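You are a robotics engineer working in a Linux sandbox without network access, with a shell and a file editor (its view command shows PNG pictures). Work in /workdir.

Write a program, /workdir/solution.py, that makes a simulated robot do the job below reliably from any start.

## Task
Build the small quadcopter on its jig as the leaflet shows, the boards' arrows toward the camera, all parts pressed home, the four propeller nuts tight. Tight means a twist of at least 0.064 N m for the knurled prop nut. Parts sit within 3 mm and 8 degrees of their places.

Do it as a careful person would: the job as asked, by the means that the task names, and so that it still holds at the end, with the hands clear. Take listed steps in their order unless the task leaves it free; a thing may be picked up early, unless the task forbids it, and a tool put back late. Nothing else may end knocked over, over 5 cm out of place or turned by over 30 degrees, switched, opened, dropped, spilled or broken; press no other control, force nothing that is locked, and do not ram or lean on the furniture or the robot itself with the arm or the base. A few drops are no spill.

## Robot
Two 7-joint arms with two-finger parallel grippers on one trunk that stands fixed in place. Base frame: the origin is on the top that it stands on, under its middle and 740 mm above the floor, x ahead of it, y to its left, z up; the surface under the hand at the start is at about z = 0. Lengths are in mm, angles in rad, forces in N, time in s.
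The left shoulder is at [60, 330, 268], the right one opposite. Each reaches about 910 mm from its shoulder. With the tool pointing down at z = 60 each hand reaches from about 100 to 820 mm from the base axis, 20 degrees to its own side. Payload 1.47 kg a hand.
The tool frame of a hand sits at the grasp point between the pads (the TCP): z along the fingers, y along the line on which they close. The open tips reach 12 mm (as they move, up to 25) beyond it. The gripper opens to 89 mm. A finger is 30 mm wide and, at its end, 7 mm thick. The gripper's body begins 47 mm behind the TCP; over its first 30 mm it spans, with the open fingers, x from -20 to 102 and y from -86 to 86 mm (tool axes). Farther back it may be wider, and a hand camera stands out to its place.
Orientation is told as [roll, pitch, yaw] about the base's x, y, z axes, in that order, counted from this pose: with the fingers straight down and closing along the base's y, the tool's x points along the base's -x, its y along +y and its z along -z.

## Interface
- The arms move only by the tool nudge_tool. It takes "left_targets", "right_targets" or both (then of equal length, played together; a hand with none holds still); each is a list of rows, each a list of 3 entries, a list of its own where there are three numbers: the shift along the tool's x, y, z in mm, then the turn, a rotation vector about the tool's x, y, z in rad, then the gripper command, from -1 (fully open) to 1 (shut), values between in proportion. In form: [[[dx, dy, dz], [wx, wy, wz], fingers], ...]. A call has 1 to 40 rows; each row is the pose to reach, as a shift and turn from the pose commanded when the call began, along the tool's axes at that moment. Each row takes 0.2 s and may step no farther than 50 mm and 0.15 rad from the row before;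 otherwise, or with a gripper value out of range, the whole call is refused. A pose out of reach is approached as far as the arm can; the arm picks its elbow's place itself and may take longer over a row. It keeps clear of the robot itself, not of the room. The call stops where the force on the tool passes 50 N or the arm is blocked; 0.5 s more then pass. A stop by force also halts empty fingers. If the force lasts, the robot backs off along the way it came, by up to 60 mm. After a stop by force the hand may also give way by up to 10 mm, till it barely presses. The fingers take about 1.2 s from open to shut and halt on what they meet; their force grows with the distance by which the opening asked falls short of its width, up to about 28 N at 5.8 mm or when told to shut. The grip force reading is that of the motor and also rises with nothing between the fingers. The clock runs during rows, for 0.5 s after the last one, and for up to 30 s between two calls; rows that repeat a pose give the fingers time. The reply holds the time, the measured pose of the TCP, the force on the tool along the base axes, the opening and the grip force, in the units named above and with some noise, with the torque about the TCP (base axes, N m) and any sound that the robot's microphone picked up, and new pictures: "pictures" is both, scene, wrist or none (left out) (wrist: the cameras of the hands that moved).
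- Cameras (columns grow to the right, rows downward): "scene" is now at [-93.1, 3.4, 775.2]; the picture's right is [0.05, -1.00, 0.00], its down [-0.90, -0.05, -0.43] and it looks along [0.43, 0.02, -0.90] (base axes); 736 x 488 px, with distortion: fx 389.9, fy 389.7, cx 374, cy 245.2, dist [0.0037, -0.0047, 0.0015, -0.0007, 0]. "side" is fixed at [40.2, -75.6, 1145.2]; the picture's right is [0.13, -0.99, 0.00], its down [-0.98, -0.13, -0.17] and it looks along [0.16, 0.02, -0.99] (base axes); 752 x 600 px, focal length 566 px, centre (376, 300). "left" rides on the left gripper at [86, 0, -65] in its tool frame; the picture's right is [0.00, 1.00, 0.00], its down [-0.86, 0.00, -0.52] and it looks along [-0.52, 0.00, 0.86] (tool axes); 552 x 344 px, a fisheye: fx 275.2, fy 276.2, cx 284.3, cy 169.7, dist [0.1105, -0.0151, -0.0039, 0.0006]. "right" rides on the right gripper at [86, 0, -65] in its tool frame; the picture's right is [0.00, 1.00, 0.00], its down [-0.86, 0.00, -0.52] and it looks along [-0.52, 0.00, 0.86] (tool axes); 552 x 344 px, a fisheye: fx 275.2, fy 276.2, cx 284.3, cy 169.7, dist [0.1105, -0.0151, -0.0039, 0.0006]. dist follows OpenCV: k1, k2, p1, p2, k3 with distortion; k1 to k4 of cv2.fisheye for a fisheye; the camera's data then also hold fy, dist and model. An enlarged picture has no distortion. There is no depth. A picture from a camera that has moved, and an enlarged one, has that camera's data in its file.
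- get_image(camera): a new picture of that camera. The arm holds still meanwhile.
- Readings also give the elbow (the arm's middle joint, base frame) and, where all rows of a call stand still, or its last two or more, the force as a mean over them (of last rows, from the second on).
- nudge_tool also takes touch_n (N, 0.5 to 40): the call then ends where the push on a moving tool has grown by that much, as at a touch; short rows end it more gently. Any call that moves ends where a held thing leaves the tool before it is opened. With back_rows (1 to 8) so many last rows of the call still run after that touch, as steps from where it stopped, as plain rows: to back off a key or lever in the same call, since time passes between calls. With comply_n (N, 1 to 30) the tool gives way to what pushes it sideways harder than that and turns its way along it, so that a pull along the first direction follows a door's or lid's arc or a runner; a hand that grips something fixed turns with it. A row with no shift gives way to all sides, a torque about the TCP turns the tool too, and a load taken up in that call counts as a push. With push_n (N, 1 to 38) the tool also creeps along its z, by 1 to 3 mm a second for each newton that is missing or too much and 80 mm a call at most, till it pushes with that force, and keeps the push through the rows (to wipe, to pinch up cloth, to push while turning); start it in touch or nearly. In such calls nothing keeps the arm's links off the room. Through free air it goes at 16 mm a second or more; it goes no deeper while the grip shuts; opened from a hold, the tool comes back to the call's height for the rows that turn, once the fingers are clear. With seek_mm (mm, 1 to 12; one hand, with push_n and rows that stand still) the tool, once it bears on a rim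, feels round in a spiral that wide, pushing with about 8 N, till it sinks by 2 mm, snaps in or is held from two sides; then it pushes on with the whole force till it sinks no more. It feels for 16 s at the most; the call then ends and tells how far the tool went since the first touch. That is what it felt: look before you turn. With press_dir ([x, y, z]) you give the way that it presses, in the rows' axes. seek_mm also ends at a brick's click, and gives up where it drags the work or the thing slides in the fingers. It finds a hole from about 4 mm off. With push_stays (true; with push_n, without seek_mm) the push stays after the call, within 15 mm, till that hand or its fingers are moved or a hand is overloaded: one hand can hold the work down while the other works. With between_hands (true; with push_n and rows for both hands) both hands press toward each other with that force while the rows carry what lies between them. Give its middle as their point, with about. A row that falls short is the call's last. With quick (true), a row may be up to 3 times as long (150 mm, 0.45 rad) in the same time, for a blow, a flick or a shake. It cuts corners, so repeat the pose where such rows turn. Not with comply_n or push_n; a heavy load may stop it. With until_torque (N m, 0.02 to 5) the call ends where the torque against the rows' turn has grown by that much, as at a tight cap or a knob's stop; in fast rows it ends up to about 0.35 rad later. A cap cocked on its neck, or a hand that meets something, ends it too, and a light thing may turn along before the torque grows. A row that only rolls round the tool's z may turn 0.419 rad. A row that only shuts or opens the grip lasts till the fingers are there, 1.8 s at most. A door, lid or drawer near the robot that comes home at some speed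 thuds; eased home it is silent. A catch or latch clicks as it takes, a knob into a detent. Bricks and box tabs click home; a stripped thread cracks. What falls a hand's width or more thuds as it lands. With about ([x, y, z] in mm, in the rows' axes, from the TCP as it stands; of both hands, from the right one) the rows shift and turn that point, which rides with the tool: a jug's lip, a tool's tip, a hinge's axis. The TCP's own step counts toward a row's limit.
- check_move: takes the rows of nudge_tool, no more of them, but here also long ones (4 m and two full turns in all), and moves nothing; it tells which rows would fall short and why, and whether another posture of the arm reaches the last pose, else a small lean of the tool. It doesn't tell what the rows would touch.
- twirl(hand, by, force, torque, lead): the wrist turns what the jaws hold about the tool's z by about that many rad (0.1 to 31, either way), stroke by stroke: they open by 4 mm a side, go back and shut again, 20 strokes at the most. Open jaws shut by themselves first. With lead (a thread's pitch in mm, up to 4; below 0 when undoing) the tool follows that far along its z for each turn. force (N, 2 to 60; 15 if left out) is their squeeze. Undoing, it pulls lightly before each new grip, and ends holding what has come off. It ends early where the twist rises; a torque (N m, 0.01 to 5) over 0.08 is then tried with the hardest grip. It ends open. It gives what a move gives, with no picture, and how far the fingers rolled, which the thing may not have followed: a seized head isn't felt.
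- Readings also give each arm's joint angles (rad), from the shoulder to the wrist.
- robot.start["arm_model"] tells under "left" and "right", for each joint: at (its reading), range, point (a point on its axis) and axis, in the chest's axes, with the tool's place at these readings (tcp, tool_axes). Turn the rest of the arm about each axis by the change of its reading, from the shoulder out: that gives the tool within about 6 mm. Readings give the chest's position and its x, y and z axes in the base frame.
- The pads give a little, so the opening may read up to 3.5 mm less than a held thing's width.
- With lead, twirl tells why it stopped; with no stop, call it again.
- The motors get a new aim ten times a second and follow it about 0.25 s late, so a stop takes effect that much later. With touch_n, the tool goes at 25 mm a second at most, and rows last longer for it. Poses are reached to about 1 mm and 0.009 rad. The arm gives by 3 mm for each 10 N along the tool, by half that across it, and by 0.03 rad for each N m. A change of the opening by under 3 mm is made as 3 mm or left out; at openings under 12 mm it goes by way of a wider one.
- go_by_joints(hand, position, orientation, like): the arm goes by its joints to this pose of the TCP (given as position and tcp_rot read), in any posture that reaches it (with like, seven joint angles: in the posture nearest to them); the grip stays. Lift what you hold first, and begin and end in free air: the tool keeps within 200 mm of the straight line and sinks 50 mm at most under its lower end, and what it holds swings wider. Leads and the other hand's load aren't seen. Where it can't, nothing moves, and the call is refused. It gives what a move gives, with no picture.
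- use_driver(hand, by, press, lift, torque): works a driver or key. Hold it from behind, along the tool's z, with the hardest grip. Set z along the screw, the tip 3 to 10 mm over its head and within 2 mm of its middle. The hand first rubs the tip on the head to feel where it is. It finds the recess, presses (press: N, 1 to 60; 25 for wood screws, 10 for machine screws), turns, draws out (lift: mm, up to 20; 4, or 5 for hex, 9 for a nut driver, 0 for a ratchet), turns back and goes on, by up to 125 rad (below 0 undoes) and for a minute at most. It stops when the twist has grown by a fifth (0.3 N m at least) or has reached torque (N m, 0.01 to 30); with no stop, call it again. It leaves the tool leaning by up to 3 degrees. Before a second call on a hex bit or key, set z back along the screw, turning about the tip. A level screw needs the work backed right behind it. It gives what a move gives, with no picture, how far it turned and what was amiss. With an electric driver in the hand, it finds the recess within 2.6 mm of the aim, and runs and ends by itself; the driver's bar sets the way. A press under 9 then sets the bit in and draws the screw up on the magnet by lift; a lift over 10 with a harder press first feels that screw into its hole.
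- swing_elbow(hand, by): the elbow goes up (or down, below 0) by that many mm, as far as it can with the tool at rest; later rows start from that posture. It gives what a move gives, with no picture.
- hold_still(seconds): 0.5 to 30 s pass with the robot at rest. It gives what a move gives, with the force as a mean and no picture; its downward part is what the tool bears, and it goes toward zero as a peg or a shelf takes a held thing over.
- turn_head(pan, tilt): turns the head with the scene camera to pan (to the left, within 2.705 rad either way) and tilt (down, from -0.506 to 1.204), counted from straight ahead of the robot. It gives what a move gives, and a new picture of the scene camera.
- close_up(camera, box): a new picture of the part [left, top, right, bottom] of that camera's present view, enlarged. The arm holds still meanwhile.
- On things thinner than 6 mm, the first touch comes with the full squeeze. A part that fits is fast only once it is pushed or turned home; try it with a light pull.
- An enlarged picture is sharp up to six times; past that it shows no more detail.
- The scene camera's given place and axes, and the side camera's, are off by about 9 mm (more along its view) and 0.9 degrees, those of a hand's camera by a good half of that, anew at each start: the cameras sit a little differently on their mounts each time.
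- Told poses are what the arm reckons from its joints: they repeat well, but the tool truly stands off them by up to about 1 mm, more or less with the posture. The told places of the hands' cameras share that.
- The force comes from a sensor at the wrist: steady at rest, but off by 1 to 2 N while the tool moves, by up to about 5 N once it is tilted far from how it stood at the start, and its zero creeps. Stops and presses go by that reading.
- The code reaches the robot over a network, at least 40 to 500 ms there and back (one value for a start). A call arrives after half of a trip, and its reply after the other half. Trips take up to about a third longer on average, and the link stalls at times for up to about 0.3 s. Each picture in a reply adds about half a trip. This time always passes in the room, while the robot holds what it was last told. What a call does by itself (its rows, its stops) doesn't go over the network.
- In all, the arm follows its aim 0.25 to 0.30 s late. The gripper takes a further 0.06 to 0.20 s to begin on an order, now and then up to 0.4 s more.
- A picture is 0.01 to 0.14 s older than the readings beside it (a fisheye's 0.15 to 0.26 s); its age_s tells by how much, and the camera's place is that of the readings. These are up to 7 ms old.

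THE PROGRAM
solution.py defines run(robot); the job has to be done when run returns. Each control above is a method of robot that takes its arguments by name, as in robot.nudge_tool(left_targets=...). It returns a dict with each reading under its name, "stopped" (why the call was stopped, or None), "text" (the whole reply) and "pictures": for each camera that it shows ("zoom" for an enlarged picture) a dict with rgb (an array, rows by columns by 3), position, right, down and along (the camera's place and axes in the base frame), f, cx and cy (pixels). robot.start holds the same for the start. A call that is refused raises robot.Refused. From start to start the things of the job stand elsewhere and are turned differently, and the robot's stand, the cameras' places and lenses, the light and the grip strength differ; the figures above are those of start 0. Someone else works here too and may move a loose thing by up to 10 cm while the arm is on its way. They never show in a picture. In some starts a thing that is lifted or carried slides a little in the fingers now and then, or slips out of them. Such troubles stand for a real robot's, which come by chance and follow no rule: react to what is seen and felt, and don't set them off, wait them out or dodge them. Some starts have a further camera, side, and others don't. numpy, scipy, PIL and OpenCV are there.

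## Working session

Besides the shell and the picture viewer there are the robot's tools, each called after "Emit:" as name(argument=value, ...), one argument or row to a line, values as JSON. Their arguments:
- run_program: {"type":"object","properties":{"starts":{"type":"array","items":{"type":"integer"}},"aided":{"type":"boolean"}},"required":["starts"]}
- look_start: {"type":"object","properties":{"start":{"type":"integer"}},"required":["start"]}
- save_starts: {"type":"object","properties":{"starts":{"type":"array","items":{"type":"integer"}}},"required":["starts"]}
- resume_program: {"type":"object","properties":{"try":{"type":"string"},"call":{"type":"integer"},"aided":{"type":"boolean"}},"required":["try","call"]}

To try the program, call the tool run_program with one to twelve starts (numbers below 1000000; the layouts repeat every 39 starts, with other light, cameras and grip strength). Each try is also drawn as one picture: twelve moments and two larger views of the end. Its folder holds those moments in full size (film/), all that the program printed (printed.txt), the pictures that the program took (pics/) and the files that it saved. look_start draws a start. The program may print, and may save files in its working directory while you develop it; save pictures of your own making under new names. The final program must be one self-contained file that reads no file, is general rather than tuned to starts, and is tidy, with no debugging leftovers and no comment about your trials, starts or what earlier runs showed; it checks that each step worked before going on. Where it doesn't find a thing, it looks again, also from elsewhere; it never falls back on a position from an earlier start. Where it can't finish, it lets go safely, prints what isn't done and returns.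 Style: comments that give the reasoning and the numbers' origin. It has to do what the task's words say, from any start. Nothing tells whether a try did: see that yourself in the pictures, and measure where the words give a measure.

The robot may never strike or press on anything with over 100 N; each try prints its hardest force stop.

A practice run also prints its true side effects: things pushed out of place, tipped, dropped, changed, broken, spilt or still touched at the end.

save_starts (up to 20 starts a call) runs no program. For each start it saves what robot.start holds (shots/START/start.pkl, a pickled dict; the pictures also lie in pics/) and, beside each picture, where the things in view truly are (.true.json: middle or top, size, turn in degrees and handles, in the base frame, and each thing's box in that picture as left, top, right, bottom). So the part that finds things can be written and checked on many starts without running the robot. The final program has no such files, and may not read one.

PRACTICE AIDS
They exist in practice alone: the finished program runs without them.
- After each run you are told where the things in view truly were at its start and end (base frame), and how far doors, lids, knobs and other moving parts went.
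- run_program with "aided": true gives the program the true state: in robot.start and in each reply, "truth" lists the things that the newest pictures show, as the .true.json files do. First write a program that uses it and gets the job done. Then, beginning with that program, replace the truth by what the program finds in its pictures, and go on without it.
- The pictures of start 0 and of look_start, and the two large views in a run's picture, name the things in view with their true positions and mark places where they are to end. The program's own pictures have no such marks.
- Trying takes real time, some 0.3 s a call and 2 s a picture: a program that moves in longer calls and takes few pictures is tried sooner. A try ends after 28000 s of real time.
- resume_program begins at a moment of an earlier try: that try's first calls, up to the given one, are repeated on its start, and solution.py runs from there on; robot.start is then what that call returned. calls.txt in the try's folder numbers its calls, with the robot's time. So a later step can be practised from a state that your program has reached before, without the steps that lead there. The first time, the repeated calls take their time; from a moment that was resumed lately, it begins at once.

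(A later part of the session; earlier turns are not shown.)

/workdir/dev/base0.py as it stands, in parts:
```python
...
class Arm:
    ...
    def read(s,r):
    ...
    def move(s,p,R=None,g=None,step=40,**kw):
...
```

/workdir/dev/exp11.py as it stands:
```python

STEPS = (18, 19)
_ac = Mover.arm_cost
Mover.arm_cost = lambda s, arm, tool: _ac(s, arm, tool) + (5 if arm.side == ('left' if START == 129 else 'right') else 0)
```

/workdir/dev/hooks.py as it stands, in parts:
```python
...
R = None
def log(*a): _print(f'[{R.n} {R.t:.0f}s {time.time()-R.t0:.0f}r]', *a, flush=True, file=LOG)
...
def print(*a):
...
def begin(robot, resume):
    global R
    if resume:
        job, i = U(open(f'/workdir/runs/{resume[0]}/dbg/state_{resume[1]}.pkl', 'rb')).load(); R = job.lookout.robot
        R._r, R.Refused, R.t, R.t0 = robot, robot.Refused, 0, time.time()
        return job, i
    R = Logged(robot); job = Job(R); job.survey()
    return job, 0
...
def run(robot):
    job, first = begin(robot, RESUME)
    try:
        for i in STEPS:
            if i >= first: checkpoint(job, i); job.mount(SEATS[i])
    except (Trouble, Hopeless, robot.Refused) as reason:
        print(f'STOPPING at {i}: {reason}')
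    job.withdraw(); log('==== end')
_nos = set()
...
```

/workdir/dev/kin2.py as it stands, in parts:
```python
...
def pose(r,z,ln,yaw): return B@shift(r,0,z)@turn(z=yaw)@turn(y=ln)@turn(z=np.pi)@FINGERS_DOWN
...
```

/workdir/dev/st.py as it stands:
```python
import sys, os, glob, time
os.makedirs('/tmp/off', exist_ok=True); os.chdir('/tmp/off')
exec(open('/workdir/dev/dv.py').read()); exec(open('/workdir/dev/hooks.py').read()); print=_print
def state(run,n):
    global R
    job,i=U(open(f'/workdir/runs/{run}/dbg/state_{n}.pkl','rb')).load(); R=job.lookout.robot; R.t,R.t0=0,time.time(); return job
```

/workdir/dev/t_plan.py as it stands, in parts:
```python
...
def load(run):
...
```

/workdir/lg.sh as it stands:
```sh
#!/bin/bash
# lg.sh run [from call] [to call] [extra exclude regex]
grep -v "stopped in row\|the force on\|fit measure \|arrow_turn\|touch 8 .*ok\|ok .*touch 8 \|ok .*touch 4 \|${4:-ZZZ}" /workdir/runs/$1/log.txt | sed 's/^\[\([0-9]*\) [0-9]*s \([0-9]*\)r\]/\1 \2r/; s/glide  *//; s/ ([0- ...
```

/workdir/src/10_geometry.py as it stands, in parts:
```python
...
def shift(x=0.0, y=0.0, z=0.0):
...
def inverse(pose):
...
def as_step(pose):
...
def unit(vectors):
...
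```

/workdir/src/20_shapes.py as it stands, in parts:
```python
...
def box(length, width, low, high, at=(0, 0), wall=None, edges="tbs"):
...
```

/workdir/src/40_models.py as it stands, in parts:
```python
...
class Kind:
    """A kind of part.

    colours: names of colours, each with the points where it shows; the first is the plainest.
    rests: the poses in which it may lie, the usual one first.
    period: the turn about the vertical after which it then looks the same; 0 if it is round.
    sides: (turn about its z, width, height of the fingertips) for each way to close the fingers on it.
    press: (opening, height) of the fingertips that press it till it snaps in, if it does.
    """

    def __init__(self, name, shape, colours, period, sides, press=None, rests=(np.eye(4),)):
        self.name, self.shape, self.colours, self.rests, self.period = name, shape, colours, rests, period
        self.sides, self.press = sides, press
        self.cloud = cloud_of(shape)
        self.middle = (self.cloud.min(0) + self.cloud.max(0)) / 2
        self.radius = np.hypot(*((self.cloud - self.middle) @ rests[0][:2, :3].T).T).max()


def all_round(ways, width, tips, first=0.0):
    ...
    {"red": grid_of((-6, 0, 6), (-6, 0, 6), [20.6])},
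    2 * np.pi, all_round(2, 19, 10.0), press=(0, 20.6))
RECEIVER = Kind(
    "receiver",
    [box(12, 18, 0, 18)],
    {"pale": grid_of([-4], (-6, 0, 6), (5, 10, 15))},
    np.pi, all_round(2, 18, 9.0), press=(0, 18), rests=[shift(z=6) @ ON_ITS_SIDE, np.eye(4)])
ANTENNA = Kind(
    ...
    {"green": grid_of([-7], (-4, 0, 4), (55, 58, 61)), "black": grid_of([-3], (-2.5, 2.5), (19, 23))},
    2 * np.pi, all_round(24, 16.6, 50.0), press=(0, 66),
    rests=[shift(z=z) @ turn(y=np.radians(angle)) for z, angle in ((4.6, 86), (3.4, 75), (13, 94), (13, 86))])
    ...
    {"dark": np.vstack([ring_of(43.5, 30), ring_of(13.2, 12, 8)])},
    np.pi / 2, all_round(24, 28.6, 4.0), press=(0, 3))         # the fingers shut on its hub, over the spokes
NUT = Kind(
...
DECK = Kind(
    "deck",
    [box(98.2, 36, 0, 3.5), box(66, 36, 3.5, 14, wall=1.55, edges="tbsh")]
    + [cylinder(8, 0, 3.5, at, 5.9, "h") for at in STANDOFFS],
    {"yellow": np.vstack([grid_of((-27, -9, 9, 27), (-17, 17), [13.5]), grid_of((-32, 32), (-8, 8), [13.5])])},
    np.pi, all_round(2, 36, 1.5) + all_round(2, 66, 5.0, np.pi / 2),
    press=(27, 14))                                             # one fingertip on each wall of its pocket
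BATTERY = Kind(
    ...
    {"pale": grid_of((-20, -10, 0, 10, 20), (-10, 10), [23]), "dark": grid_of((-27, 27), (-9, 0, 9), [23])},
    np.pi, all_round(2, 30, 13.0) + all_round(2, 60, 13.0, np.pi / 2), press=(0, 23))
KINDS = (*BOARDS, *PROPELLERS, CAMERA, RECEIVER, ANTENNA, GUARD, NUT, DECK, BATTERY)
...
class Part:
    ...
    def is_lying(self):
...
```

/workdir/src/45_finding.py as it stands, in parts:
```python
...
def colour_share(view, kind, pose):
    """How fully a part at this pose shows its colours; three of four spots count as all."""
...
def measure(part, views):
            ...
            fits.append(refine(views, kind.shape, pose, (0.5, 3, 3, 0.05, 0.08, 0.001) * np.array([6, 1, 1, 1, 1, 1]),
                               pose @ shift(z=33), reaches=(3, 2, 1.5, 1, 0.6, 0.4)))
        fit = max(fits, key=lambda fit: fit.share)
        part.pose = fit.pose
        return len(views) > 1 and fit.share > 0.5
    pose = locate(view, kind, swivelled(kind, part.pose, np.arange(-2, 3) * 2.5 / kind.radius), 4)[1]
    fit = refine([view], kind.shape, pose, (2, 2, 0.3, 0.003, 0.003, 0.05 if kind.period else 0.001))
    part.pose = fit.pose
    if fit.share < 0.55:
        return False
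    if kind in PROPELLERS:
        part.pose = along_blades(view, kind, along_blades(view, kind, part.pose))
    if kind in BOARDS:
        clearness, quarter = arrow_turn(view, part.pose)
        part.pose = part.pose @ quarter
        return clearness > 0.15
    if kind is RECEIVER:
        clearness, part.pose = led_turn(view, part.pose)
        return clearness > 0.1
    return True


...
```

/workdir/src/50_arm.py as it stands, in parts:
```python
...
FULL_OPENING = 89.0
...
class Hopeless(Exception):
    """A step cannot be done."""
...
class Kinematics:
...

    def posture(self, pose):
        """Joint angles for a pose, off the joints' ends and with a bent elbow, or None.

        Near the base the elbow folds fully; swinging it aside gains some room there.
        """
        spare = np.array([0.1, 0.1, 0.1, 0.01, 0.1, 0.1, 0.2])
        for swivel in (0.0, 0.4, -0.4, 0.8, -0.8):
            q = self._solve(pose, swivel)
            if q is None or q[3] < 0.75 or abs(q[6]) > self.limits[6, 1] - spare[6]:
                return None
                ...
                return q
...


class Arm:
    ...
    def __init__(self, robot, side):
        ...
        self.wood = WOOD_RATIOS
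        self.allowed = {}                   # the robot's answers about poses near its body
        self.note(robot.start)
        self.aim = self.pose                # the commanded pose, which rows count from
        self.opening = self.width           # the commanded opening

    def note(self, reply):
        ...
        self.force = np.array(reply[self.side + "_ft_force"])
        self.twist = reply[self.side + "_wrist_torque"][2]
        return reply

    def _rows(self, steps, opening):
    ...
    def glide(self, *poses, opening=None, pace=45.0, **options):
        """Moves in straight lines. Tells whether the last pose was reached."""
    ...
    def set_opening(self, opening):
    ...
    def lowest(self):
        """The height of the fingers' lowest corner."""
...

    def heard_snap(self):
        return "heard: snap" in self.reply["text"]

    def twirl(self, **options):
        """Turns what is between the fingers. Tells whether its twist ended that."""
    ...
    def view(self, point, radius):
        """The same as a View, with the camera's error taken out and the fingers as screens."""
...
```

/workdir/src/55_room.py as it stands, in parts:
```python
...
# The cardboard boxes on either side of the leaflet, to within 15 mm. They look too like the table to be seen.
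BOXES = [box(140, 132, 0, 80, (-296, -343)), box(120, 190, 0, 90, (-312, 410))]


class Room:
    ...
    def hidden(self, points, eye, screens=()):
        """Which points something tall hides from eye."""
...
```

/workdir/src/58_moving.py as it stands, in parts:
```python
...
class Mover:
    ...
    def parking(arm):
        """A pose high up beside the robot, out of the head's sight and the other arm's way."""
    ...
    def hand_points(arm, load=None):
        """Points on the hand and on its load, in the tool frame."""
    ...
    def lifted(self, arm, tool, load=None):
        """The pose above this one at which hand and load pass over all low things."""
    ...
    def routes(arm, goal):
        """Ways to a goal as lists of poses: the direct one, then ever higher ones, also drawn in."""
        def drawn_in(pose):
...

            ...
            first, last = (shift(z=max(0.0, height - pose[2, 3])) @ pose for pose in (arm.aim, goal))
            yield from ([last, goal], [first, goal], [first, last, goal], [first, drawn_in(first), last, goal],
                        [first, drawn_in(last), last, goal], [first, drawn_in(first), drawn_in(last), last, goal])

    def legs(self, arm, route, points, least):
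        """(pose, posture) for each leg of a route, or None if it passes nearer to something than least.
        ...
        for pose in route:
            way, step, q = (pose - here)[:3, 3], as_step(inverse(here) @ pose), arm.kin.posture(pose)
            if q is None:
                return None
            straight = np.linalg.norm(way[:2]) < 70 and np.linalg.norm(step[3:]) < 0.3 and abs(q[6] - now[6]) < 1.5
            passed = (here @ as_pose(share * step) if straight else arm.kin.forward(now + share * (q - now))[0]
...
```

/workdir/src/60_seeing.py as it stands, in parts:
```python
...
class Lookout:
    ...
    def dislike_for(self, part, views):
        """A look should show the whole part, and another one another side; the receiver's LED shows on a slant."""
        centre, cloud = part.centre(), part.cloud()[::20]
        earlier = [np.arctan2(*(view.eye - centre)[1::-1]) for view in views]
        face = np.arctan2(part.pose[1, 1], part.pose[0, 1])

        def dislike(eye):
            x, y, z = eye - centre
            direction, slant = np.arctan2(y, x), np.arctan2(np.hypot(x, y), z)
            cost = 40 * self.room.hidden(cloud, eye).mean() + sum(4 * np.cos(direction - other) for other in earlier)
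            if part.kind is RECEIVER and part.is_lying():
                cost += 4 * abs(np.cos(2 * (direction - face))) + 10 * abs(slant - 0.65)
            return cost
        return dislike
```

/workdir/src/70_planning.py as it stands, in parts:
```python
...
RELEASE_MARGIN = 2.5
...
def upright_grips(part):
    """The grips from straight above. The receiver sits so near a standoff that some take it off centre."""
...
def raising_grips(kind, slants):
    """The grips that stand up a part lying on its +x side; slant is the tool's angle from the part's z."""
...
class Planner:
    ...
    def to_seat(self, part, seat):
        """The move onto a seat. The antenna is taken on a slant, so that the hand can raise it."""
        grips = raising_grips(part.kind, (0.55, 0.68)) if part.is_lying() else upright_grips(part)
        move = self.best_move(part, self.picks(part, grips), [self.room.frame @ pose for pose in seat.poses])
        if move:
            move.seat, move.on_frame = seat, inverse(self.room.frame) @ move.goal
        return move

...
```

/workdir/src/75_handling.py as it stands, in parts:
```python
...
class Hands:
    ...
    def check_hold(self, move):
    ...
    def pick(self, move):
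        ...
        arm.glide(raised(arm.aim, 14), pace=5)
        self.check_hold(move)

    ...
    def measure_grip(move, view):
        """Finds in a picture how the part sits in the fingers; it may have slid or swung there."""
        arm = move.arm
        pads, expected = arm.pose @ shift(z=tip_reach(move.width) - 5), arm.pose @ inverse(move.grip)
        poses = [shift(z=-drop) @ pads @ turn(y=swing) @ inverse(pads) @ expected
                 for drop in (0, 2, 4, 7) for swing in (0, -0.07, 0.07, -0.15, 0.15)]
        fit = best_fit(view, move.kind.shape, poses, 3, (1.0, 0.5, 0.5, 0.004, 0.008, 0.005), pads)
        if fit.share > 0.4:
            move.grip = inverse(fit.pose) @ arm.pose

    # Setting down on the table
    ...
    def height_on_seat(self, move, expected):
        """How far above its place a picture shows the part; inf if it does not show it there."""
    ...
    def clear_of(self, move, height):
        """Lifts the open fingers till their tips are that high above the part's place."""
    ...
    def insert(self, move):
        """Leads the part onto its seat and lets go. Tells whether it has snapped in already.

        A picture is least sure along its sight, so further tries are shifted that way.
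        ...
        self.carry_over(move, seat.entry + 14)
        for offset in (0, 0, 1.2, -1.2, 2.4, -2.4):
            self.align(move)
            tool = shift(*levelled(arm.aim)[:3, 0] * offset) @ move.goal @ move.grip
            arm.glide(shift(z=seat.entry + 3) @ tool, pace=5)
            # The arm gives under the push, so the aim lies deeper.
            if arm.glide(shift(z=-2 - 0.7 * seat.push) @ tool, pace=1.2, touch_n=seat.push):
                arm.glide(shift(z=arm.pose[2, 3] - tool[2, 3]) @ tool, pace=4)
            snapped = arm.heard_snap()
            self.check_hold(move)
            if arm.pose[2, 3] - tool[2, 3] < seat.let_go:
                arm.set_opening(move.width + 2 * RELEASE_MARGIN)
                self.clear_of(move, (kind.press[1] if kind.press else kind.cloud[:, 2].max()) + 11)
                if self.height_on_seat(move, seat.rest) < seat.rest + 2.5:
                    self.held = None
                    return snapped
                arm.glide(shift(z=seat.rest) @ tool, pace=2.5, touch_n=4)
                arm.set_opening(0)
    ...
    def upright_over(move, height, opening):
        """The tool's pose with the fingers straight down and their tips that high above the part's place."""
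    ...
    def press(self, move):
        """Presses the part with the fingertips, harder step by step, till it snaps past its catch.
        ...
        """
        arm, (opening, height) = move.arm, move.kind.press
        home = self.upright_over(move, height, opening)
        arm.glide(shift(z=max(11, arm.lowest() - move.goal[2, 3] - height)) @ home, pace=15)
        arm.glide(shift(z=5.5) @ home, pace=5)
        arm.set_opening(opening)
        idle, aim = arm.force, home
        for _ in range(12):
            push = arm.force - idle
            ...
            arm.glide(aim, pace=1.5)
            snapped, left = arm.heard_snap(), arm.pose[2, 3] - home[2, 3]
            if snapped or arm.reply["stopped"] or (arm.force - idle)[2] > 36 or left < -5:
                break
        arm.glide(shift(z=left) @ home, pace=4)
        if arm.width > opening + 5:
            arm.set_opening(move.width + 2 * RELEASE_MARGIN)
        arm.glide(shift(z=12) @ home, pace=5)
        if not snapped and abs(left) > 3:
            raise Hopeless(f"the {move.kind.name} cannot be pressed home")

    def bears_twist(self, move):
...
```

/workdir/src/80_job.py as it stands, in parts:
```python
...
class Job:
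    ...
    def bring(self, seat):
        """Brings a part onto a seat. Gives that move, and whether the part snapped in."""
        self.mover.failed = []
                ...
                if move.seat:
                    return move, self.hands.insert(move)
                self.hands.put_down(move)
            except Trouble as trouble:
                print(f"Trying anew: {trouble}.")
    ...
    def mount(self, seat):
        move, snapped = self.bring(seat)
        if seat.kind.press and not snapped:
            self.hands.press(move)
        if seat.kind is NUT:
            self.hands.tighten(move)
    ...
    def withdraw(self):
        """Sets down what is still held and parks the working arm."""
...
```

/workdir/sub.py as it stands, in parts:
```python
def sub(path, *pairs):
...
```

```bash
cd /workdir && W=190 ./lg.sh 022_start129 20 | tail -45; echo; W=190 ./lg.sh 022_start90 20 | tail -40; echo; W=190 ./lg.sh 021_start129 | tail -25
```

```text
21 44r hand_eye (array([ 3.79, -0.78, -0.88, 0.07, 0.16, 0.05]), array([294.43, -36.17, 21.4 ]), np.float64(166.89))
21 44r fit survey 0.57 [ 1.96 17.34 7.44 0.82 0.62 0.06] 
21 54r take_in_scene ante[199,-185,7]58 batt[426,-128,11]85 batt[459,392,12]34 came[278,-193,10]77 deck[503,180,7]88 flig[25,-414,4]52 guar[386,169,15]83 guar[260,258,15]76 guar[370,301,15]7
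21 54r ==== step 18 deck at x 0, y 0 of the frame
23 65r look_round right [503. 180. 7.] guar[386,169,15]83 deck[506,184,7]83
24 68r next_move right deck[506,185,6]83 cost 33.7 w 36 margin 5.0 lean 0.01->0.00 goal [294.43 -36.17 57.6 ] seat
29 77r fit pick 0.83 [-0.21 -0.32 -0.01 -0.02 -0.01 -0.07] colour 0.87
33 83r pick width 35.8 force 28.2
37 94r fit measure_grip 0.82 [ 0.14 0.42 -0.11 -0.09 -0.43 0.2 ] colour 1.00
37 94r fit align 0.88 [ 0.1 0.4 -0.03 0.06 -0.03 0.06] 
39 98r stop touch 14 off [ 1.09 -0.1 12.49] F [-0.4, -0.4, 1.4] w 35.8 sq 27.9
42 102r fit height_on_seat 0.93 [ 0.07 0.1 -0.41 -0.07 -0.31 -0.09] colour 1.00
46 106r press True aim [-0.58 0.63 -3.5 ] at [0.08 0.97 1.22] rot [0. 0. 0.09] F [-3.1 -3.5 10.4] w 28.2 
47 108r press True aim [-1.12 -0.87 -7. ] at [ 0.68 1.87 -2.48] rot [ 0.74 -0.35 0.09] F [-0.5 2.2 7.4] w 26.9 
48 110r press True aim [ -1.87 -2.41 -10.5 ] at [ 0.58 1.57 -2.98] rot [ 0.94 -0.51 0.09] F [-0.5 1.8 12.4] w 27.2 
49 111r press True aim [ -2.52 -3.71 -14. ] at [ 0.28 1.57 -3.78] rot [ 1.11 -0.55 0.09] F [-2.5 1.5 18.3] w 28.2 
50 113r press True aim [ -3.17 -5.06 -17.5 ] at [ 0.38 1.77 -3.68] rot [ 1.18 -0.74 0.15] F [-2.1 4.5 20.4] w 25.9 
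51 114r press True aim [ -3.86 -6.15 -21. ] at [ 0.78 2.67 -3.68] rot [ 1.45 -0.86 0.16] F [-2.8 3. 29.2] w 23.7 
52 116r press True aim [ -5.06 -8.37 -23.16] at [ 0.78 2.67 -3.88] rot [ 1.76 -1.05 0.1 ] F [-2.3 4.6 32.7] w 24.0 
53 117r press True aim [ -6.18 -10.36 -24.66] at [ 0.08 0.27 -3.88] rot [ 1.92 -1.14 0.16] F [-1.2 4.5 34.2] w 25.0 
54 118r press True aim [ -6.43 -9.95 -26.16] at [ 0.08 0.27 -3.88] rot [ 1.97 -1.15 0.1 ] F [-1.2 3.1 36.8] w 25.0 
56 124r press True aim [ 0. 0. 12.] at [-0.22 -0.33 10.42] rot [ 0.59 -0.25 0.26] F [ 0.2 -0.1 0. ] w 26.2 
56 124r >>>> STOPPING at 18: the deck cannot be pressed home
59 128r ==== end

22 45r hand_eye (array([-3.51, -4.31, 6.11, -0.22, 0.67, -0.47]), array([294.31, -36.26, 21.4 ]), np.float64(167.48))
22 45r fit survey 0.84 [ 4.93 -0.66 -2.44 0.57 0.51 -0.12] 
22 56r take_in_scene ante[199,-187,7]53 batt[428,-128,12]89 came[277,-195,10]75 deck[504,185,7]91 flig[24,-416,4]44 guar[384,171,15]83 guar[215,137,15]81 guar[256,261,15]76 guar[368,305,15]7
22 56r ==== step 18 deck at x 0, y 0 of the frame
24 67r look_round left [504. 185. 7.] guar[384,171,15]83 deck[504,183,7]91
25 69r next_move left deck[504,183,7]91 cost 14.0 w 36 margin 5.0 lean 0.01->0.00 goal [294.31 -36.26 57.6 ] seat
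30 74r fit pick 0.77 [ 0.15 0.03 0.09 0.08 -0.03 0.04] colour 0.87
34 79r pick width 35.5 force 27.8
38 86r fit measure_grip 0.87 [-0.31 0.36 -0.34 -0.01 -0.04 -0.15] colour 0.98
38 86r fit align 0.86 [ 0.12 -0.35 0.22 -0. -0.03 0.02] 
40 90r stop touch 14 off [-0.02 0.06 13.12] F [0.1, 0.5, 1.1] w 35.5 sq 27.9
43 93r fit height_on_seat 0.90 [-0.28 0.13 -0.65 -0.01 0.35 -0.15] colour 1.00
47 97r press True aim [-0.37 0.49 -3.5 ] at [ 0.17 -0.39 0.47] rot [ 0.07 -0.19 -0.27] F [-1.2 1.9 8.5] w 26.9 
48 99r press True aim [-0.72 1.16 -7. ] at [ 0.07 -0.79 0.17] rot [ 0.07 -0.19 -0.27] F [-2.5 3.5 13.9] w 27.6 
49 100r nudge_tool ['heard: snap']
49 100r press True aim [ -1.17 2.48 -10.5 ] at [-0.13 -0.49 -0.93] rot [-0.06 -0.28 -0.27] F [-3.3 3.2 19.3] w 28.1 
50 101r press True aim [ 0. 0. -0.93] at [ 0.07 -0.29 -0.33] rot [ 0.22 -0.05 -0.15] F [-0.5 1.2 2.7] w 26.4 
51 102r press True aim [ 0. 0. 12.] at [-0.23 -0.19 11.77] rot [ 0.09 -0.14 -0.27] F [-0.1 -0.2 0. ] w 26.4 
51 102r ==== step 19 battery at x 0, y 0 of the frame
54 106r look_round left [ 428. -128. 12.] oran[353,-241,20]87 rece[460,-248,9]39 batt[427,-128,12]88
55 108r next_move left batt[428,-128,12]88 cost 7.4 w 30 margin 5.0 lean 0.00->0.00 goal [294.31 -36.26 61.1 ] seat
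60 113r fit pick 0.95 [ 0.44 0.61 0.56 -0.08 -0.03 0.01] colour 1.00
64 118r pick width 30.0 force 28.2
68 125r fit measure_grip 0.76 [-1.12 0.5 0.55 0.12 -0.61 0.05] colour 0.65
68 125r fit align 0.81 [-0.15 -0.34 0.42 -0. -0.2 0.02] 
70 130r stop touch 14 off [-0.01 -0.18 14.08] F [0.2, -0.1, 0.6] w 30.0 sq 27.8
73 134r fit height_on_seat 0.97 [ 0.82 -0.07 1.64 0.17 0.29 0.27] colour 0.39
77 138r press True aim [-0.04 -0.2 -3.5 ] at [ 0.04 -0.4 1.48] rot [ 0.01 0.06 -0.05] F [-2.7 4.6 11.2] w 0.0 
78 140r press True aim [-0.48 0.88 -7. ] at [ 0.04 -0.3 1.38] rot [-0.12 -0.03 -0.05] F [-2.9 5.1 16.2] w 0.0 
79 141r nudge_tool ['heard: snap']
79 141r press True aim [ -0.95 1.94 -10.5 ] at [ 0.04 -0.1 0.08] rot [-0.29 0.01 -0.05] F [-4.6 5.6 22. ] w 0.0 
80 142r press True aim [0. 0. 0.08] at [0.04 0. 0.18] rot [-0.11 0.02 0.18] F [-0.8 0.4 3.3] w 0.0 
81 143r press True aim [ 0. 0. 12.] at [ 0.04 0.9 11.68] rot [-0.14 -0.09 0.18] F [-0.2 0. 0.1] w 0.0 
84 147r ==== end

1127 2530r pick width 16.6 force 27.8
1131 2538r fit measure_grip 0.92 [ 0.21 -0.54 -0.12 0.03 0.09 0. ] colour 0.98
1131 2538r fit align 0.77 [-0.46 0.38 -0.11 0.02 -0.02 0.09] 
1133 2545r stop touch 10 off [-0.1 -0.2 13.99] F [-0.7, 0.3, 0.9] w 16.6 sq 28.5
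1136 2549r fit height_on_seat 0.89 [ 0.53 -0.19 0.4 0.29 0.07 -0. ] colour 1.00
1138 2623r twirl ['fingers rolled: 18.151', 'strokes: 7']
1138 2624r twirl False at [ 339.1 -113.9 74.9]
1140 2697r twirl ['fingers rolled: 15.708', 'strokes: 6']
1140 2697r twirl False at [ 338.6 -114.7 75.2]
1142 2739r twirl ['fingers rolled: 3.595', 'strokes: 4', 'stopped: the twist at the wrist rose to the torque asked for']
1142 2739r twirl True at [ 338.3 -114.5 76.7]
1145 2745r twist 0.13 w 16.3
1148 2749r fit height_on_seat 0.87 [-0.06 0.44 0.47 0.06 0.08 -0. ] colour 1.00
1148 2749r ==== step 18 deck at x 0, y 0 of the frame
1151 2754r look_round right [501. 180. 7.] deck[505,184,7]85
1152 2755r next_move right deck[505,184,6]85 cost 13.1 w 36 margin 5.0 lean 0.01->0.00 goal [294.86 -36.35 57.6 ] seat
1157 2762r fit pick 0.99 [-0.01 1.09 0.08 0.42 -0.12 -0.04] colour 1.00
1161 2767r pick width 35.8 force 28.0
1165 2776r fit measure_grip 0.85 [-0.39 -0.36 0.06 0.1 0.8 0.07] colour 0.98
1165 2777r fit align 0.62 [-0.75 0.05 0.2 -0.03 -0. 0.11] 
1167 2786r stop touch 14 off [-0.15 0.55 12.74] F [-1.5, -0.2, 1.7] w 35.8 sq 27.9
1170 2790r fit height_on_seat 0.92 [-0.68 0.4 -0.65 -0.12 0.26 0.17] colour 1.00
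1183 2824r stop touch None off [ 0.39 -0.1 -3.5 ] F [-1.2, 0.1, 0.0] w 26.9 sq 0.1
1183 2824r >>>> STOPPING at 18: the deck cannot be pressed home
1185 2828r ==== end
```

```bash
cd /workdir && W=190 ./lg.sh 021_start102 540 | head -50; cat dev/t_all.py dev/t_plan.py
```

```text
542 1251r fit measure_grip 0.86 [-0.16 -0.65 -0.25 -0.07 -0.25 0.11] colour 0.00
542 1251r fit align 0.90 [ 0.46 -0.5 0.14 0.01 0.02 -0.03] 
544 1263r stop touch 8 off [0.42 0.3 8.95] F [-1.1, -0.4, 1.4] w 16.3 sq 28.0
547 1268r fit height_on_seat 0.92 [ 0.18 -0.4 0.1 1.08 -0.51 -0.01] colour 1.00
554 1283r nudge_tool ['heard: snap']
556 1288r ==== step 6 guard at x 60, y 66 of the frame
556 1288r >>>> Trying another view: the right hand did not get through.
556 1288r >>>> Trying another view: the right hand did not get through.
556 1289r >>>> Trying another view: the right hand did not get through.
556 1289r >>>> Trying another view: the right hand did not get through.
556 1289r >>>> Looking on: no hand camera gets there.
556 1289r >>>> Trying another view: the right hand did not get through.
556 1289r >>>> Trying another view: the right hand did not get through.
556 1289r >>>> Trying another view: the right hand did not get through.
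556 1290r >>>> Trying another view: the right hand did not get through.
556 1290r >>>> Looking on: no hand camera gets there.
556 1290r >>>> Trying another view: the right hand did not get through.
556 1290r >>>> Trying another view: the right hand did not get through.
556 1290r >>>> Trying another view: the right hand did not get through.
556 1291r >>>> Trying another view: the right hand did not get through.
556 1291r >>>> Looking on: no hand camera gets there.
556 1291r >>>> Trying another view: the right hand did not get through.
556 1291r >>>> Trying another view: the right hand did not get through.
556 1291r >>>> Trying another view: the right hand did not get through.
556 1292r >>>> Trying another view: the right hand did not get through.
556 1292r >>>> Looking on: no hand camera gets there.
556 1292r >>>> Trying anew: the right hand did not get through.
556 1292r >>>> Trying anew: the right hand did not get through.
556 1292r >>>> Trying anew: the right hand did not get through.
556 1292r >>>> Trying anew: the right hand did not get through.
556 1292r >>>> Trying anew: the right hand did not get through.
556 1293r >>>> Trying anew: the right hand did not get through.
556 1293r >>>> Trying anew: the right hand did not get through.
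556 1293r >>>> Trying anew: the right hand did not get through.
556 1293r >>>> Trying anew: the right hand did not get through.
556 1293r >>>> Trying anew: the right hand did not get through.
556 1293r >>>> Trying anew: the right hand did not get through.
556 1294r >>>> Trying anew: the right hand did not get through.
556 1294r >>>> Trying anew: the right hand did not get through.
556 1294r >>>> Trying anew: the right hand did not get through.
556 1294r >>>> Trying anew: the right hand did not get through.
556 1294r >>>> Trying anew: the right hand did not get through.
556 1294r >>>> Trying anew: the right hand did not get through.
556 1295r >>>> Trying anew: the right hand did not get through.
556 1295r >>>> Trying anew: the right hand did not get through.
556 1295r >>>> Trying anew: the right hand did not get through.
556 1295r >>>> STOPPING at 6: the guard cannot be brought to its seat
__name__='x'; exec(open('/workdir/dev/t_plan.py').read())
F=pickle.load(open('/workdir/dev/frames.pkl','rb'))
find_leaflet=lambda v,t: t@shift(-199)
class Stub:
    Refused=Exception
def load(run):
    global R
    s=int(run.split('start')[1]); st=Stub(); st.start=pickle.load(open(f'/workdir/shots/{s}/start.pkl','rb')); R=Logged(st); job=Job(R); f=F[s].copy()
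    for c in ((344.5,13.2),(393.7,263.5)):
        if np.linalg.norm(f[:2,3]-c)<35: f=shift(*c,21.4)@turn(z=np.radians(167.3))
    room=job.mover.room=job.lookout.room=Room(f,None,[a.kin.base for a in job.mover.arms])
    room.seen_free=lambda p: np.ones(len(p),bool)
    rng=np.random.default_rng(s)
    for t in truth(s):
        k=next(k for k in KINDS if NAME.get(k.name,k.name)==t['name']); yaw=np.radians(t['yaw'])-np.pi/2*(k in (CAMERA,DECK,BATTERY))
        if k is ANTENNA:
            for _ in range(40):
                p=turn(z=rng.uniform(0,6.3))@k.rests[0]; p=Part(k,shift(*(np.array(t['centre'])-carry(p,k.middle))[:2])@p)
                if all(np.linalg.norm(carry(p.pose,[[0,0,0],[0,0,20],[0,0,45],[0,0,66]])[:,:2]-o['centre'][:2],axis=1).min()>max(o['size'][:2])*.5+6 for o in truth(s) if o is not t and o['name']!='antenna'): break
            room.add(p); continue
        p=turn(z=yaw)@k.rests[0]; room.add(Part(k,shift(*(np.array(t['centre'])-carry(p,k.middle))[:2])@p))
    job.planner=Planner(job.mover); return job
_p=_print
def _print(*a,**k):
    if a[0].startswith('x_'): _p(a[0][7:],end=' ')
    else: _p(' '.join(w for w in a[1].split() if 'NOPLAN' in w or '[' in w or w.count('>')>1 or max(map(int,__import__('re').findall(r':[lr](\d+)',w)),default=0)>16),flush=True)
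for s in sys.argv[1:]: simulate('x_start'+s)
import sys, os, glob, time
os.chdir('/tmp'); os.makedirs('/tmp/off', exist_ok=True); os.chdir('/tmp/off')
for f in sorted(glob.glob('/workdir/src/*.py')) + ['/workdir/dev/hooks.py']: exec(compile(open(f).read(), f, 'exec'))
sys.path.insert(0, '/workdir'); from truth import truth
NAME = {'camera': 'camera', 'receiver': 'receiver', 'antenna': 'antenna', 'guard': 'propeller guard', 'nut': 'knurled prop nut', 'deck': 'battery deck', 'battery': 'small battery'}
Arm.is_allowed = lambda s, p, o: True
def load(run):
    global R
    f = sorted(glob.glob(f'/workdir/runs/{run}/dbg/state_*.pkl'), key=lambda f: int(f.split('_')[-1][:-4]))[0]
    job, i = U(open(f, 'rb')).load(); R = job.lookout.robot; R.t, R.t0 = 0, time.time()
    for a in job.mover.arms: a.allowed = {}
    room = job.mover.room; fresh = Room(room.frame, job.lookout.head_view, [a.kin.base for a in job.mover.arms]); room.bases = fresh.bases
    room.robot, room.plinths, room.tall, room.footprints = fresh.robot, fresh.plinths, fresh.tall, fresh.footprints
    def seen_free(points):
        free = Room.seen_free(room, points)
        if sys._getframe(1).f_code.co_name == 'risk':
            loc = carry(inverse(room.table), points); free |= (loc[:, 0] > -215) & (loc[:, 1] < 440)
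        return free
    room.seen_free = seen_free
    return job
def simulate(run, verbose=False):
    job = load(run); room, mover, look = job.mover.room, job.mover, job.lookout; s = int(run.split('start')[1]) % 39; T = truth(s); out = []; t0 = time.time()
    # keep what is true, and the sure guards and nuts
    def true(p): return any(t['name'] == NAME.get(p.kind.name, p.kind.name) and np.linalg.norm((p.centre() - t['centre'])[:2]) < 25 for t in T)
    missed = [(t['name'], t['centre']) for t in T if not any(t['name'] == NAME.get(p.kind.name, p.kind.name) and np.linalg.norm((p.centre() - t['centre'])[:2]) < 25 for p in room.loose)]
    ghosts = [brief(p) for p in room.loose if not true(p) and p.merit > 0.5 and p.kind not in (GUARD, NUT)]
    print_ = _print
    print_(run, 'MISSED', missed, 'ghosts', ghosts, 'guards', sum(p.kind is GUARD and p.merit > .55 for p in room.loose), 'nuts', sum(p.kind is NUT and p.merit > .55 for p in room.loose))
    room.loose = [p for p in room.loose if true(p) or (p.kind in (GUARD, NUT) and p.merit > .55)]
    for p in room.loose: p.merit = max(p.merit, .6)
    look.examine = lambda p: p
    def find(kind):
        k = [p for p in room.loose if p.kind is kind]
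        if not k: raise Hopeless('none')
        return min(k, key=lambda part: mover.arm_cost(mover.active or mover.arms[0], part.pose))
    look.find = find
    for seat in SEATS:
        txt = ''
        for attempt in range(5):
            t = time.time()
            try: m = job.next_move(seat, attempt)
            except Trouble: txt += 'NOPLAN' + brief(find(seat.kind)); room.loose.remove(find(seat.kind)); break
            except Hopeless: txt += '-'; break
            if verbose: print_(movetext(m), round(time.time() - t))
            mover.active = m.arm; m.arm.aim = m.goal @ m.grip
            txt += f"{m.kind.name[:4]}:{m.arm.side[0]}{m.cost:.0f}" + (f"({time.time()-t:.0f}s)" if time.time() - t > 15 else '')
            if m.seat: room.loose.remove(m.part); break
            txt += f"{np.rint(m.part.centre()[:2]).astype(int).tolist()}t{np.pi-lean(m.part.pose@m.grip):.1f}>".replace(' ', '') if m.kind is not RECEIVER or m.cost > 25 else '>'
            m.part.pose = m.after
        room.mounted.append(Part(seat.kind, seat.poses[0])); out.append(txt)
    print_('   ', ' '.join(out), f'{time.time()-t0:.0f}s', flush=True)
if __name__ == '__main__':
    for run in sys.argv[1:]:
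        if run != '-v': simulate(run, '-v' in sys.argv)
```

```bash
cd /workdir && ls -lt v | head -5; cat dev/t_box.py; python3 -c "
import pickle
s=pickle.load(open('shots/0/start.pkl','rb')); print(s['arm_model']['right']['range'])"
```

```text
total 15448
-rw-r--r-- 1 agent agent 2161017 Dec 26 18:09 a.png
-rw-r--r-- 1 agent agent 2091308 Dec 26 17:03 b.png
-rw-r--r-- 1 agent agent    1153 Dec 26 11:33 o1
-rw-r--r-- 1 agent agent    1143 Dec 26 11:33 o2
__name__='x'; exec(open('/workdir/dev/t_plan.py').read())
import json
def loadpic(f):
    p=json.load(open(f[:-4]+'.json')); p['rgb']=cv2.imread(f)[...,::-1].copy(); return p
B=eval(sys.argv[1]); ims=[]
for run in ('016_start51','016_start53','014_start41'):
    job=load(run); room=job.mover.room
    vs=[View(loadpic(f),job.lookout.scene_correction) for f in sorted(glob.glob(f'/workdir/runs/{run}/pics/0[01]*_zoom.png'))[1:10]]
    for b in B:
        c=carry(room.table,b.pose[:3,3]); v=min(vs,key=lambda v:np.linalg.norm(v.project(c)-v.size/2))
        im=np.clip(v.rgb*120/v.rgb.mean(),0,255).astype(np.uint8)
        for u,w in v.edges_of([b],room.table,4)[1]: cv2.circle(im,(int(u),int(w)),1,(0,255,255),-1)
        u,w=v.project(c).astype(int); im=cv2.copyMakeBorder(im,200,200,200,200,cv2.BORDER_CONSTANT); ims.append(im[w+30:w+370,u:u+400])
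n=len(B)
cv2.imwrite('/workdir/v/a.png',np.vstack([np.hstack(ims[i:i+n]) for i in range(0,len(ims),n)])[...,::-1])
[[-3.05433, 3.05433], [-2.02458, 2.05949], [-3.05433, 3.05433], [-0.05236, 3.15905], [-3.05433, 3.05433], [-1.65806, 3.10669], [-3.05433, 3.05433]]
```

View /workdir/v/a.png

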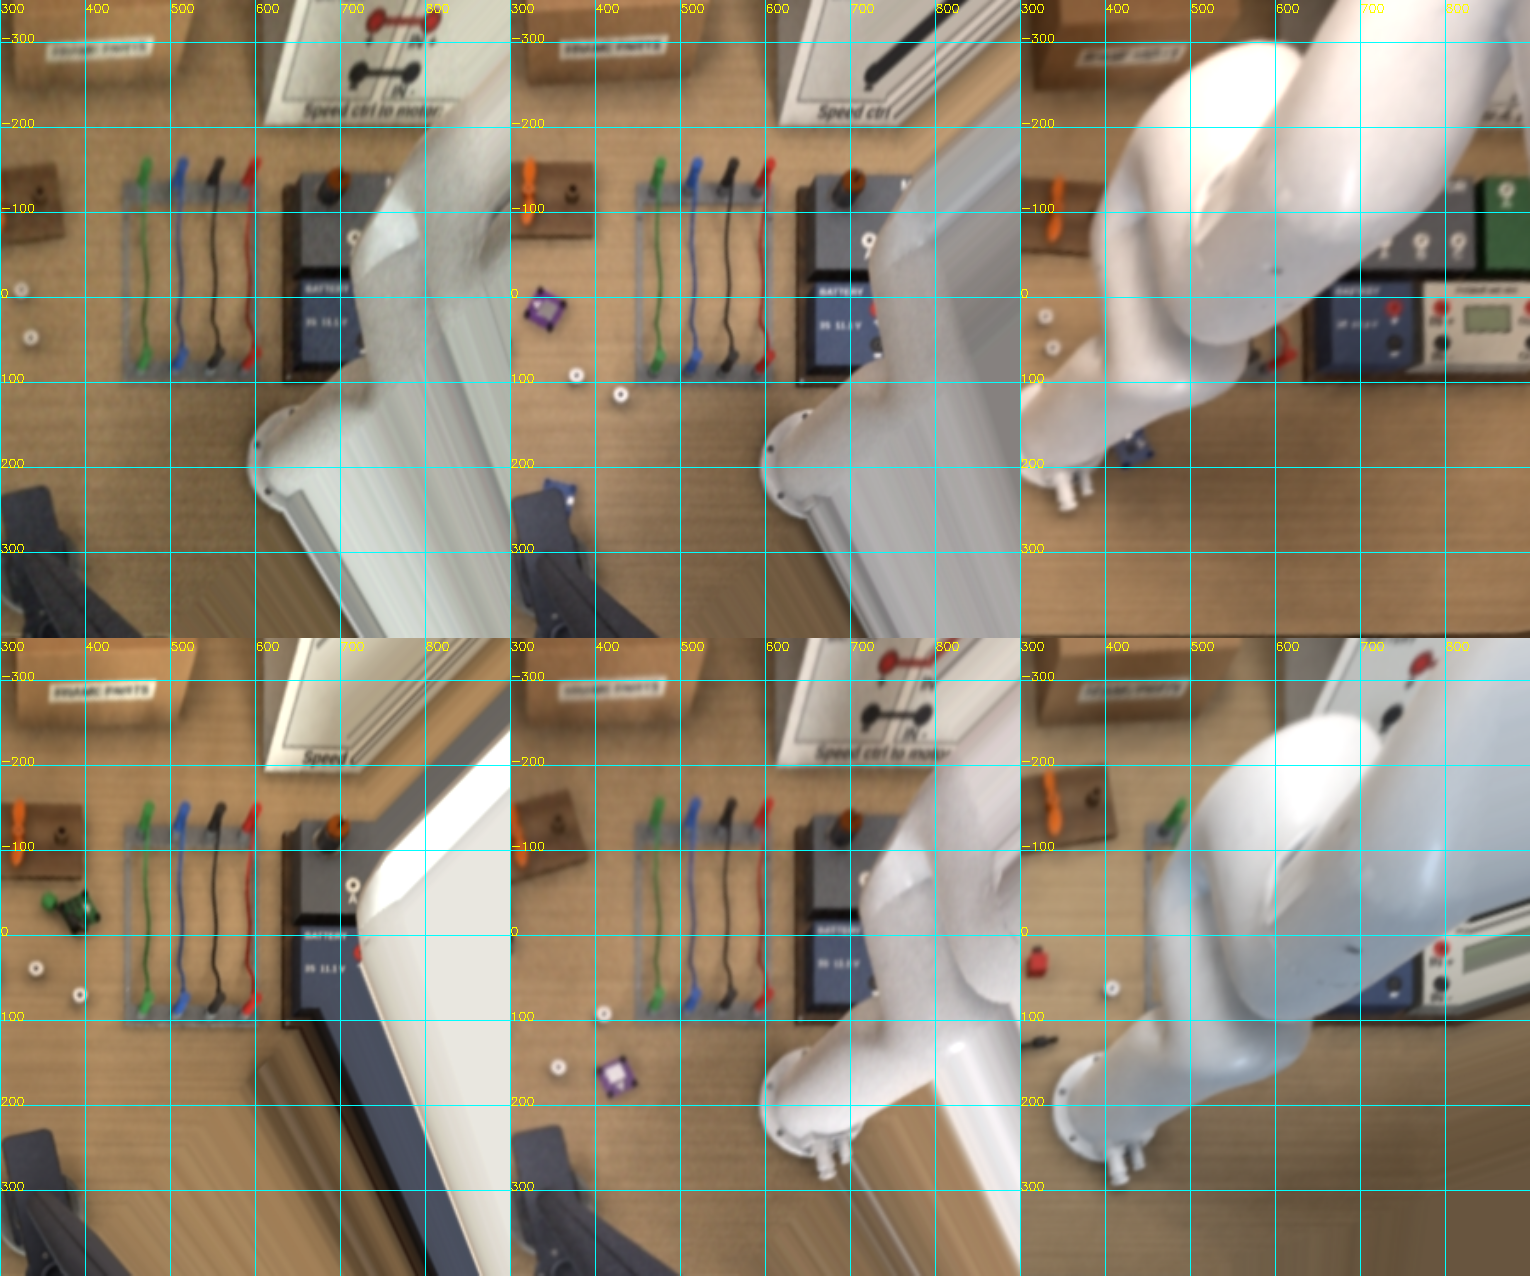

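```bash
cd /workdir && cat > /tmp/e1.py <<'EOF'
import sys; sys.path.insert(0,'/workdir')
from sub import sub
sub('40_models.py',
("    press: (opening, height) of the fingertips that press it till it snaps in, if it does.",
 "    press: if it snaps in, the heights of the fingertips where they shut and where they press it."),
("2 * np.pi, all_round(2, 19, 10.0), press=(0, 20.6))", "2 * np.pi, all_round(2, 19, 10.0), press=(26, 20.6))"),
("press=(0, 18), rests", "press=(23.5, 18), rests"),
("press=(0, 66),", "press=(71.5, 66),"),
("np.pi / 2, all_round(24, 28.6, 4.0), press=(0, 3))         # the fingers shut on its hub, over the spokes",
 "np.pi / 2, all_round(24, 28.6, 4.0), press=(8.5, 3))       # the fingers shut on its hub, over the spokes"),
("    press=(27, 14))                                             # one fingertip on each wall of its pocket",
 "    press=(19.5, 3.5))                                          # on the floor of its pocket"),
("np.pi / 2), press=(0, 23))", "np.pi / 2), press=(28.5, 23))"))
sub('45_finding.py',
("    if fit.share < 0.55:\n        return False", "    if fit.share < (0.55 if colour_share(view, kind, fit.pose) > 0.3 else 0.75):\n        return False"),
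("return clearness > 0.1\n    return True", "return clearness > 0.17\n    return True"))
sub('50_arm.py',
('''    def posture(self, pose):
        """Joint angles for a pose, off the joints' ends and with a bent elbow, or None.

        Near the base the elbow folds fully; swinging it aside gains some room there.
        """
        spare = np.array([0.1, 0.1, 0.1, 0.01, 0.1, 0.1, 0.2])
''','''    def posture(self, pose, reserve=1.0):
        """Joint angles for a pose, or None. With the full reserve, the arm can work round the pose.

        Near the base the elbow folds fully; swinging it aside gains some room there.
        """
        spare = reserve * np.array([0.1, 0.1, 0.1, 0.01, 0.1, 0.1, 0.2])
'''),
("if q is None or q[3] < 0.75 or abs", "if q is None or q[3] < 0.35 + 0.4 * reserve or abs"),
("        self.allowed = {}                   # the robot's answers about poses near its body\n",
 "        self.allowed = {}                   # the robot's answers about poses near its body\n        self.heard_snap = False\n"),
("        self.twist = reply[self.side + \"_wrist_torque\"][2]\n", "        self.twist = reply[self.side + \"_wrist_torque\"][2]\n        self.heard_snap |= \"heard: snap\" in reply[\"text\"]\n"),
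('''    def heard_snap(self):
        return "heard: snap" in self.reply["text"]

''',''))
sub('55_room.py',
("BOXES = [box(140, 132, 0, 80, (-296, -343)), box(120, 190, 0, 90, (-312, 410))]\n",
 "BOXES = [box(140, 132, 0, 80, (-296, -343)), box(120, 190, 0, 90, (-312, 410))]\n"
 "# The right neighbour's tray of leads, with a row of plugs at each end.\n"
 "BOXES += [box(235, 165, 0, 12, (-18, 530)), box(30, 150, 0, 50, (-120, 535)), box(30, 150, 0, 50, (85, 535))]\n"))
sub('58_moving.py',
('''            yield from ([last, goal], [first, goal], [first, last, goal], [first, drawn_in(first), last, goal],
                        [first, drawn_in(last), last, goal], [first, drawn_in(first), drawn_in(last), last, goal])
''','''            leaving = [], [first], [first, drawn_in(first)], [drawn_in(first)]
            arriving = [], [last], [drawn_in(last), last], [drawn_in(last)]
            for out, back in sorted(itertools.product(leaving, arriving), key=lambda ways: len(ways[0] + ways[1]))[1:]:
                yield out + back + [goal]
'''),
("as_step(inverse(here) @ pose), arm.kin.posture(pose)\n", "as_step(inverse(here) @ pose), arm.kin.posture(pose) \n"),
('''            way, step, q = (pose - here)[:3, 3], as_step(inverse(here) @ pose), arm.kin.posture(pose) 
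            if q is None:
                return None
''','''            way, step = (pose - here)[:3, 3], as_step(inverse(here) @ pose)
            q = next((q for q in (arm.kin.posture(pose, reserve) for reserve in (1.0, 0.2)) if q is not None), None)
            if q is None:
                return None
'''))
sub('60_seeing.py',
('''        """A look should show the whole part, and another one another side; the receiver's LED shows on a slant."""
        centre, cloud = part.centre(), part.cloud()[::20]
        earlier = [np.arctan2(*(view.eye - centre)[1::-1]) for view in views]
        face = np.arctan2(part.pose[1, 1], part.pose[0, 1])

        def dislike(eye):
            x, y, z = eye - centre
            direction, slant = np.arctan2(y, x), np.arctan2(np.hypot(x, y), z)
            cost = 40 * self.room.hidden(cloud, eye).mean() + sum(4 * np.cos(direction - other) for other in earlier)
            if part.kind is RECEIVER and part.is_lying():
                cost += 4 * abs(np.cos(2 * (direction - face))) + 10 * abs(slant - 0.65)
            return cost
        return dislike

''','''        """A look should show the whole part, and another one another side.

        The LED of a lying receiver may be on any of its four narrow faces, which show on a slant.
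        """
        centre, cloud = part.centre(), part.cloud()[::20]
        faces = np.vstack([part.pose[:3, 1:3].T, -part.pose[:3, 1:3].T])

        def dislike(eye):
            sights = unit(np.array([eye] + [view.eye for view in views]) - centre)
            cost = 40 * self.room.hidden(cloud, eye).mean() + 4 * np.sum(unit(sights[1:, :2]) @ unit(sights[0, :2]))
            if part.kind is RECEIVER and part.is_lying():
                cost += 10 * np.clip((0.4 - (sights @ faces.T).max(0)) / 0.2, 0, 1).sum()
            return cost
        return dislike
'''))
sub('70_planning.py',
('''        grips = raising_grips(part.kind, (0.55, 0.68)) if part.is_lying() else upright_grips(part)
''','''        grips = raising_grips(part.kind, (0.55, 0.68)) if part.is_lying() else upright_grips(part)
        if part.kind is DECK:
            # Only fingers that close across it fit into its pocket afterwards.
            grips = [grip for grip in grips if grip.width == DECK.sides[0][1]]
'''))
sub('75_handling.py',
('''        """Leads the part onto its seat and lets go. Tells whether it has snapped in already.
''','''        """Leads the part onto its seat and lets go.
'''),
("for offset in (0, 0, 1.2, -1.2, 2.4, -2.4):", "for offset in (0, 1.1, -1.1, 0, 2.2, -2.2):"),
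("            arm.glide(shift(z=seat.entry + 3) @ tool, pace=5)\n", "            arm.glide(shift(z=seat.entry + 3) @ tool, pace=5)\n            arm.heard_snap = False\n"),
("            snapped = arm.heard_snap()\n            self.check_hold(move)", "            self.check_hold(move)"),
("self.clear_of(move, (kind.press[1] if kind.press else kind.cloud[:, 2].max()) + 11)", "self.clear_of(move, kind.press[0] + 5.5 if kind.press else kind.cloud[:, 2].max() + 11)"),
("                    return snapped\n", "                    return\n"),
('''        arm, (opening, height) = move.arm, move.kind.press
        home = self.upright_over(move, height, opening)
        arm.glide(shift(z=max(11, arm.lowest() - move.goal[2, 3] - height)) @ home, pace=15)
        arm.glide(shift(z=5.5) @ home, pace=5)
        arm.set_opening(opening)
        idle, aim = arm.force, home
''','''        arm = move.arm
        ready, home = (self.upright_over(move, height, 0) for height in move.kind.press)
        arm.glide(shift(z=max(5.5, arm.lowest() - move.goal[2, 3] - move.kind.press[0])) @ ready, pace=15)
        arm.glide(ready, pace=5)
        arm.set_opening(0)
        arm.glide(shift(z=5.5) @ home, pace=3)
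        idle, aim = arm.force, home
'''),
('''            snapped, left = arm.heard_snap(), arm.pose[2, 3] - home[2, 3]
            if snapped or arm.reply["stopped"] or (arm.force - idle)[2] > 36 or left < -5:
                break
        arm.glide(shift(z=left) @ home, pace=4)
        if arm.width > opening + 5:
            arm.set_opening(move.width + 2 * RELEASE_MARGIN)
        arm.glide(shift(z=12) @ home, pace=5)
        if not snapped and abs(left) > 3:
            raise Hopeless(f"the {move.kind.name} cannot be pressed home")
''','''            left = arm.pose[2, 3] - home[2, 3]
            if arm.heard_snap or arm.reply["stopped"] or (arm.force - idle)[2] > 36 or left < -3:
                break
        arm.glide(shift(z=left) @ home, pace=4)
        if arm.width > 5:
            arm.set_opening(move.width + 2 * RELEASE_MARGIN)
        arm.glide(shift(z=6.5) @ ready, pace=5)

    def snap_in(self, move):
        """Presses a part till it is heard to snap in. Failing that, a picture has to show it down."""
        for _ in range(3):
            if move.arm.heard_snap:
                return
            self.press(move)
        if not move.arm.heard_snap:
            move.arm.set_opening(FULL_OPENING / 2)
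            if self.height_on_seat(move, 0) > 2.5:
                raise Hopeless(f"the {move.kind.name} cannot be pressed home")
            print(f"The {move.kind.name} is down, but was not heard to snap in.")
'''))
sub('80_job.py',
('''"""Brings a part onto a seat. Gives that move, and whether the part snapped in."""''','''"""Brings a part onto a seat and gives that move."""'''),
("                    return move, self.hands.insert(move)\n", "                    self.hands.insert(move)\n                    return move\n"),
('''        move, snapped = self.bring(seat)
        if seat.kind.press and not snapped:
            self.hands.press(move)
''','''        move = self.bring(seat)
        if seat.kind.press:
            self.hands.snap_in(move)
'''))
sub('dev/hooks.py', ("    job.withdraw(); log('==== end')", "    try: job.withdraw()\n    except Trouble as e: print(f'NOT PARKED {e}')\n    log('==== end')"),
("        R._r, R.Refused, R.t, R.t0 = robot, robot.Refused, 0, time.time()\n", "        R._r, R.Refused, R.t, R.t0 = robot, robot.Refused, 0, time.time()\n        for a in job.mover.arms: a.heard_snap = False\n"))
EOF
python3 /tmp/e1.py && ./build.sh dev/hooks.py dev/exp11.py
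cat > dev/t_stuck.py <<'EOF'
exec(open('/workdir/dev/st.py').read())
job=state('021_start102',556); m=job.mover; arm=m.arms[1]
print(arm.aim[:3,3],arm.q)
arm.aim=m.lifted(arm,arm.aim); print(arm.aim[:3,3])
pts=m.hand_points(arm); goal=m.parking(arm); t=time.time()
for r in m.routes(arm,goal):
    l=m.legs(arm,r,pts,8)
    if l: print(len(r),[(np.rint(p[:3,3]),q) for p,q in l],time.time()-t); break
EOF
export OMP_NUM_THREADS=1 OPENBLAS_NUM_THREADS=1; python3 dev/t_stuck.py
```

```text
[480.7  243.62 123.83] [ 0.98  1.09 -0.13  0.66  0.12  1.39  2.96]
[480.7  243.62 123.83]
2 [(array([285., -24., 260.]), array([ 0.94, -0.32,  0.  ,  2.27,  0.  ,  1.19,  2.99])), (array([  26., -760.,  400.]), array([-1.65, -0.13,  0.  ,  1.69,  0.  ,  1.58,  1.54]))] 0.6349821090698242
```

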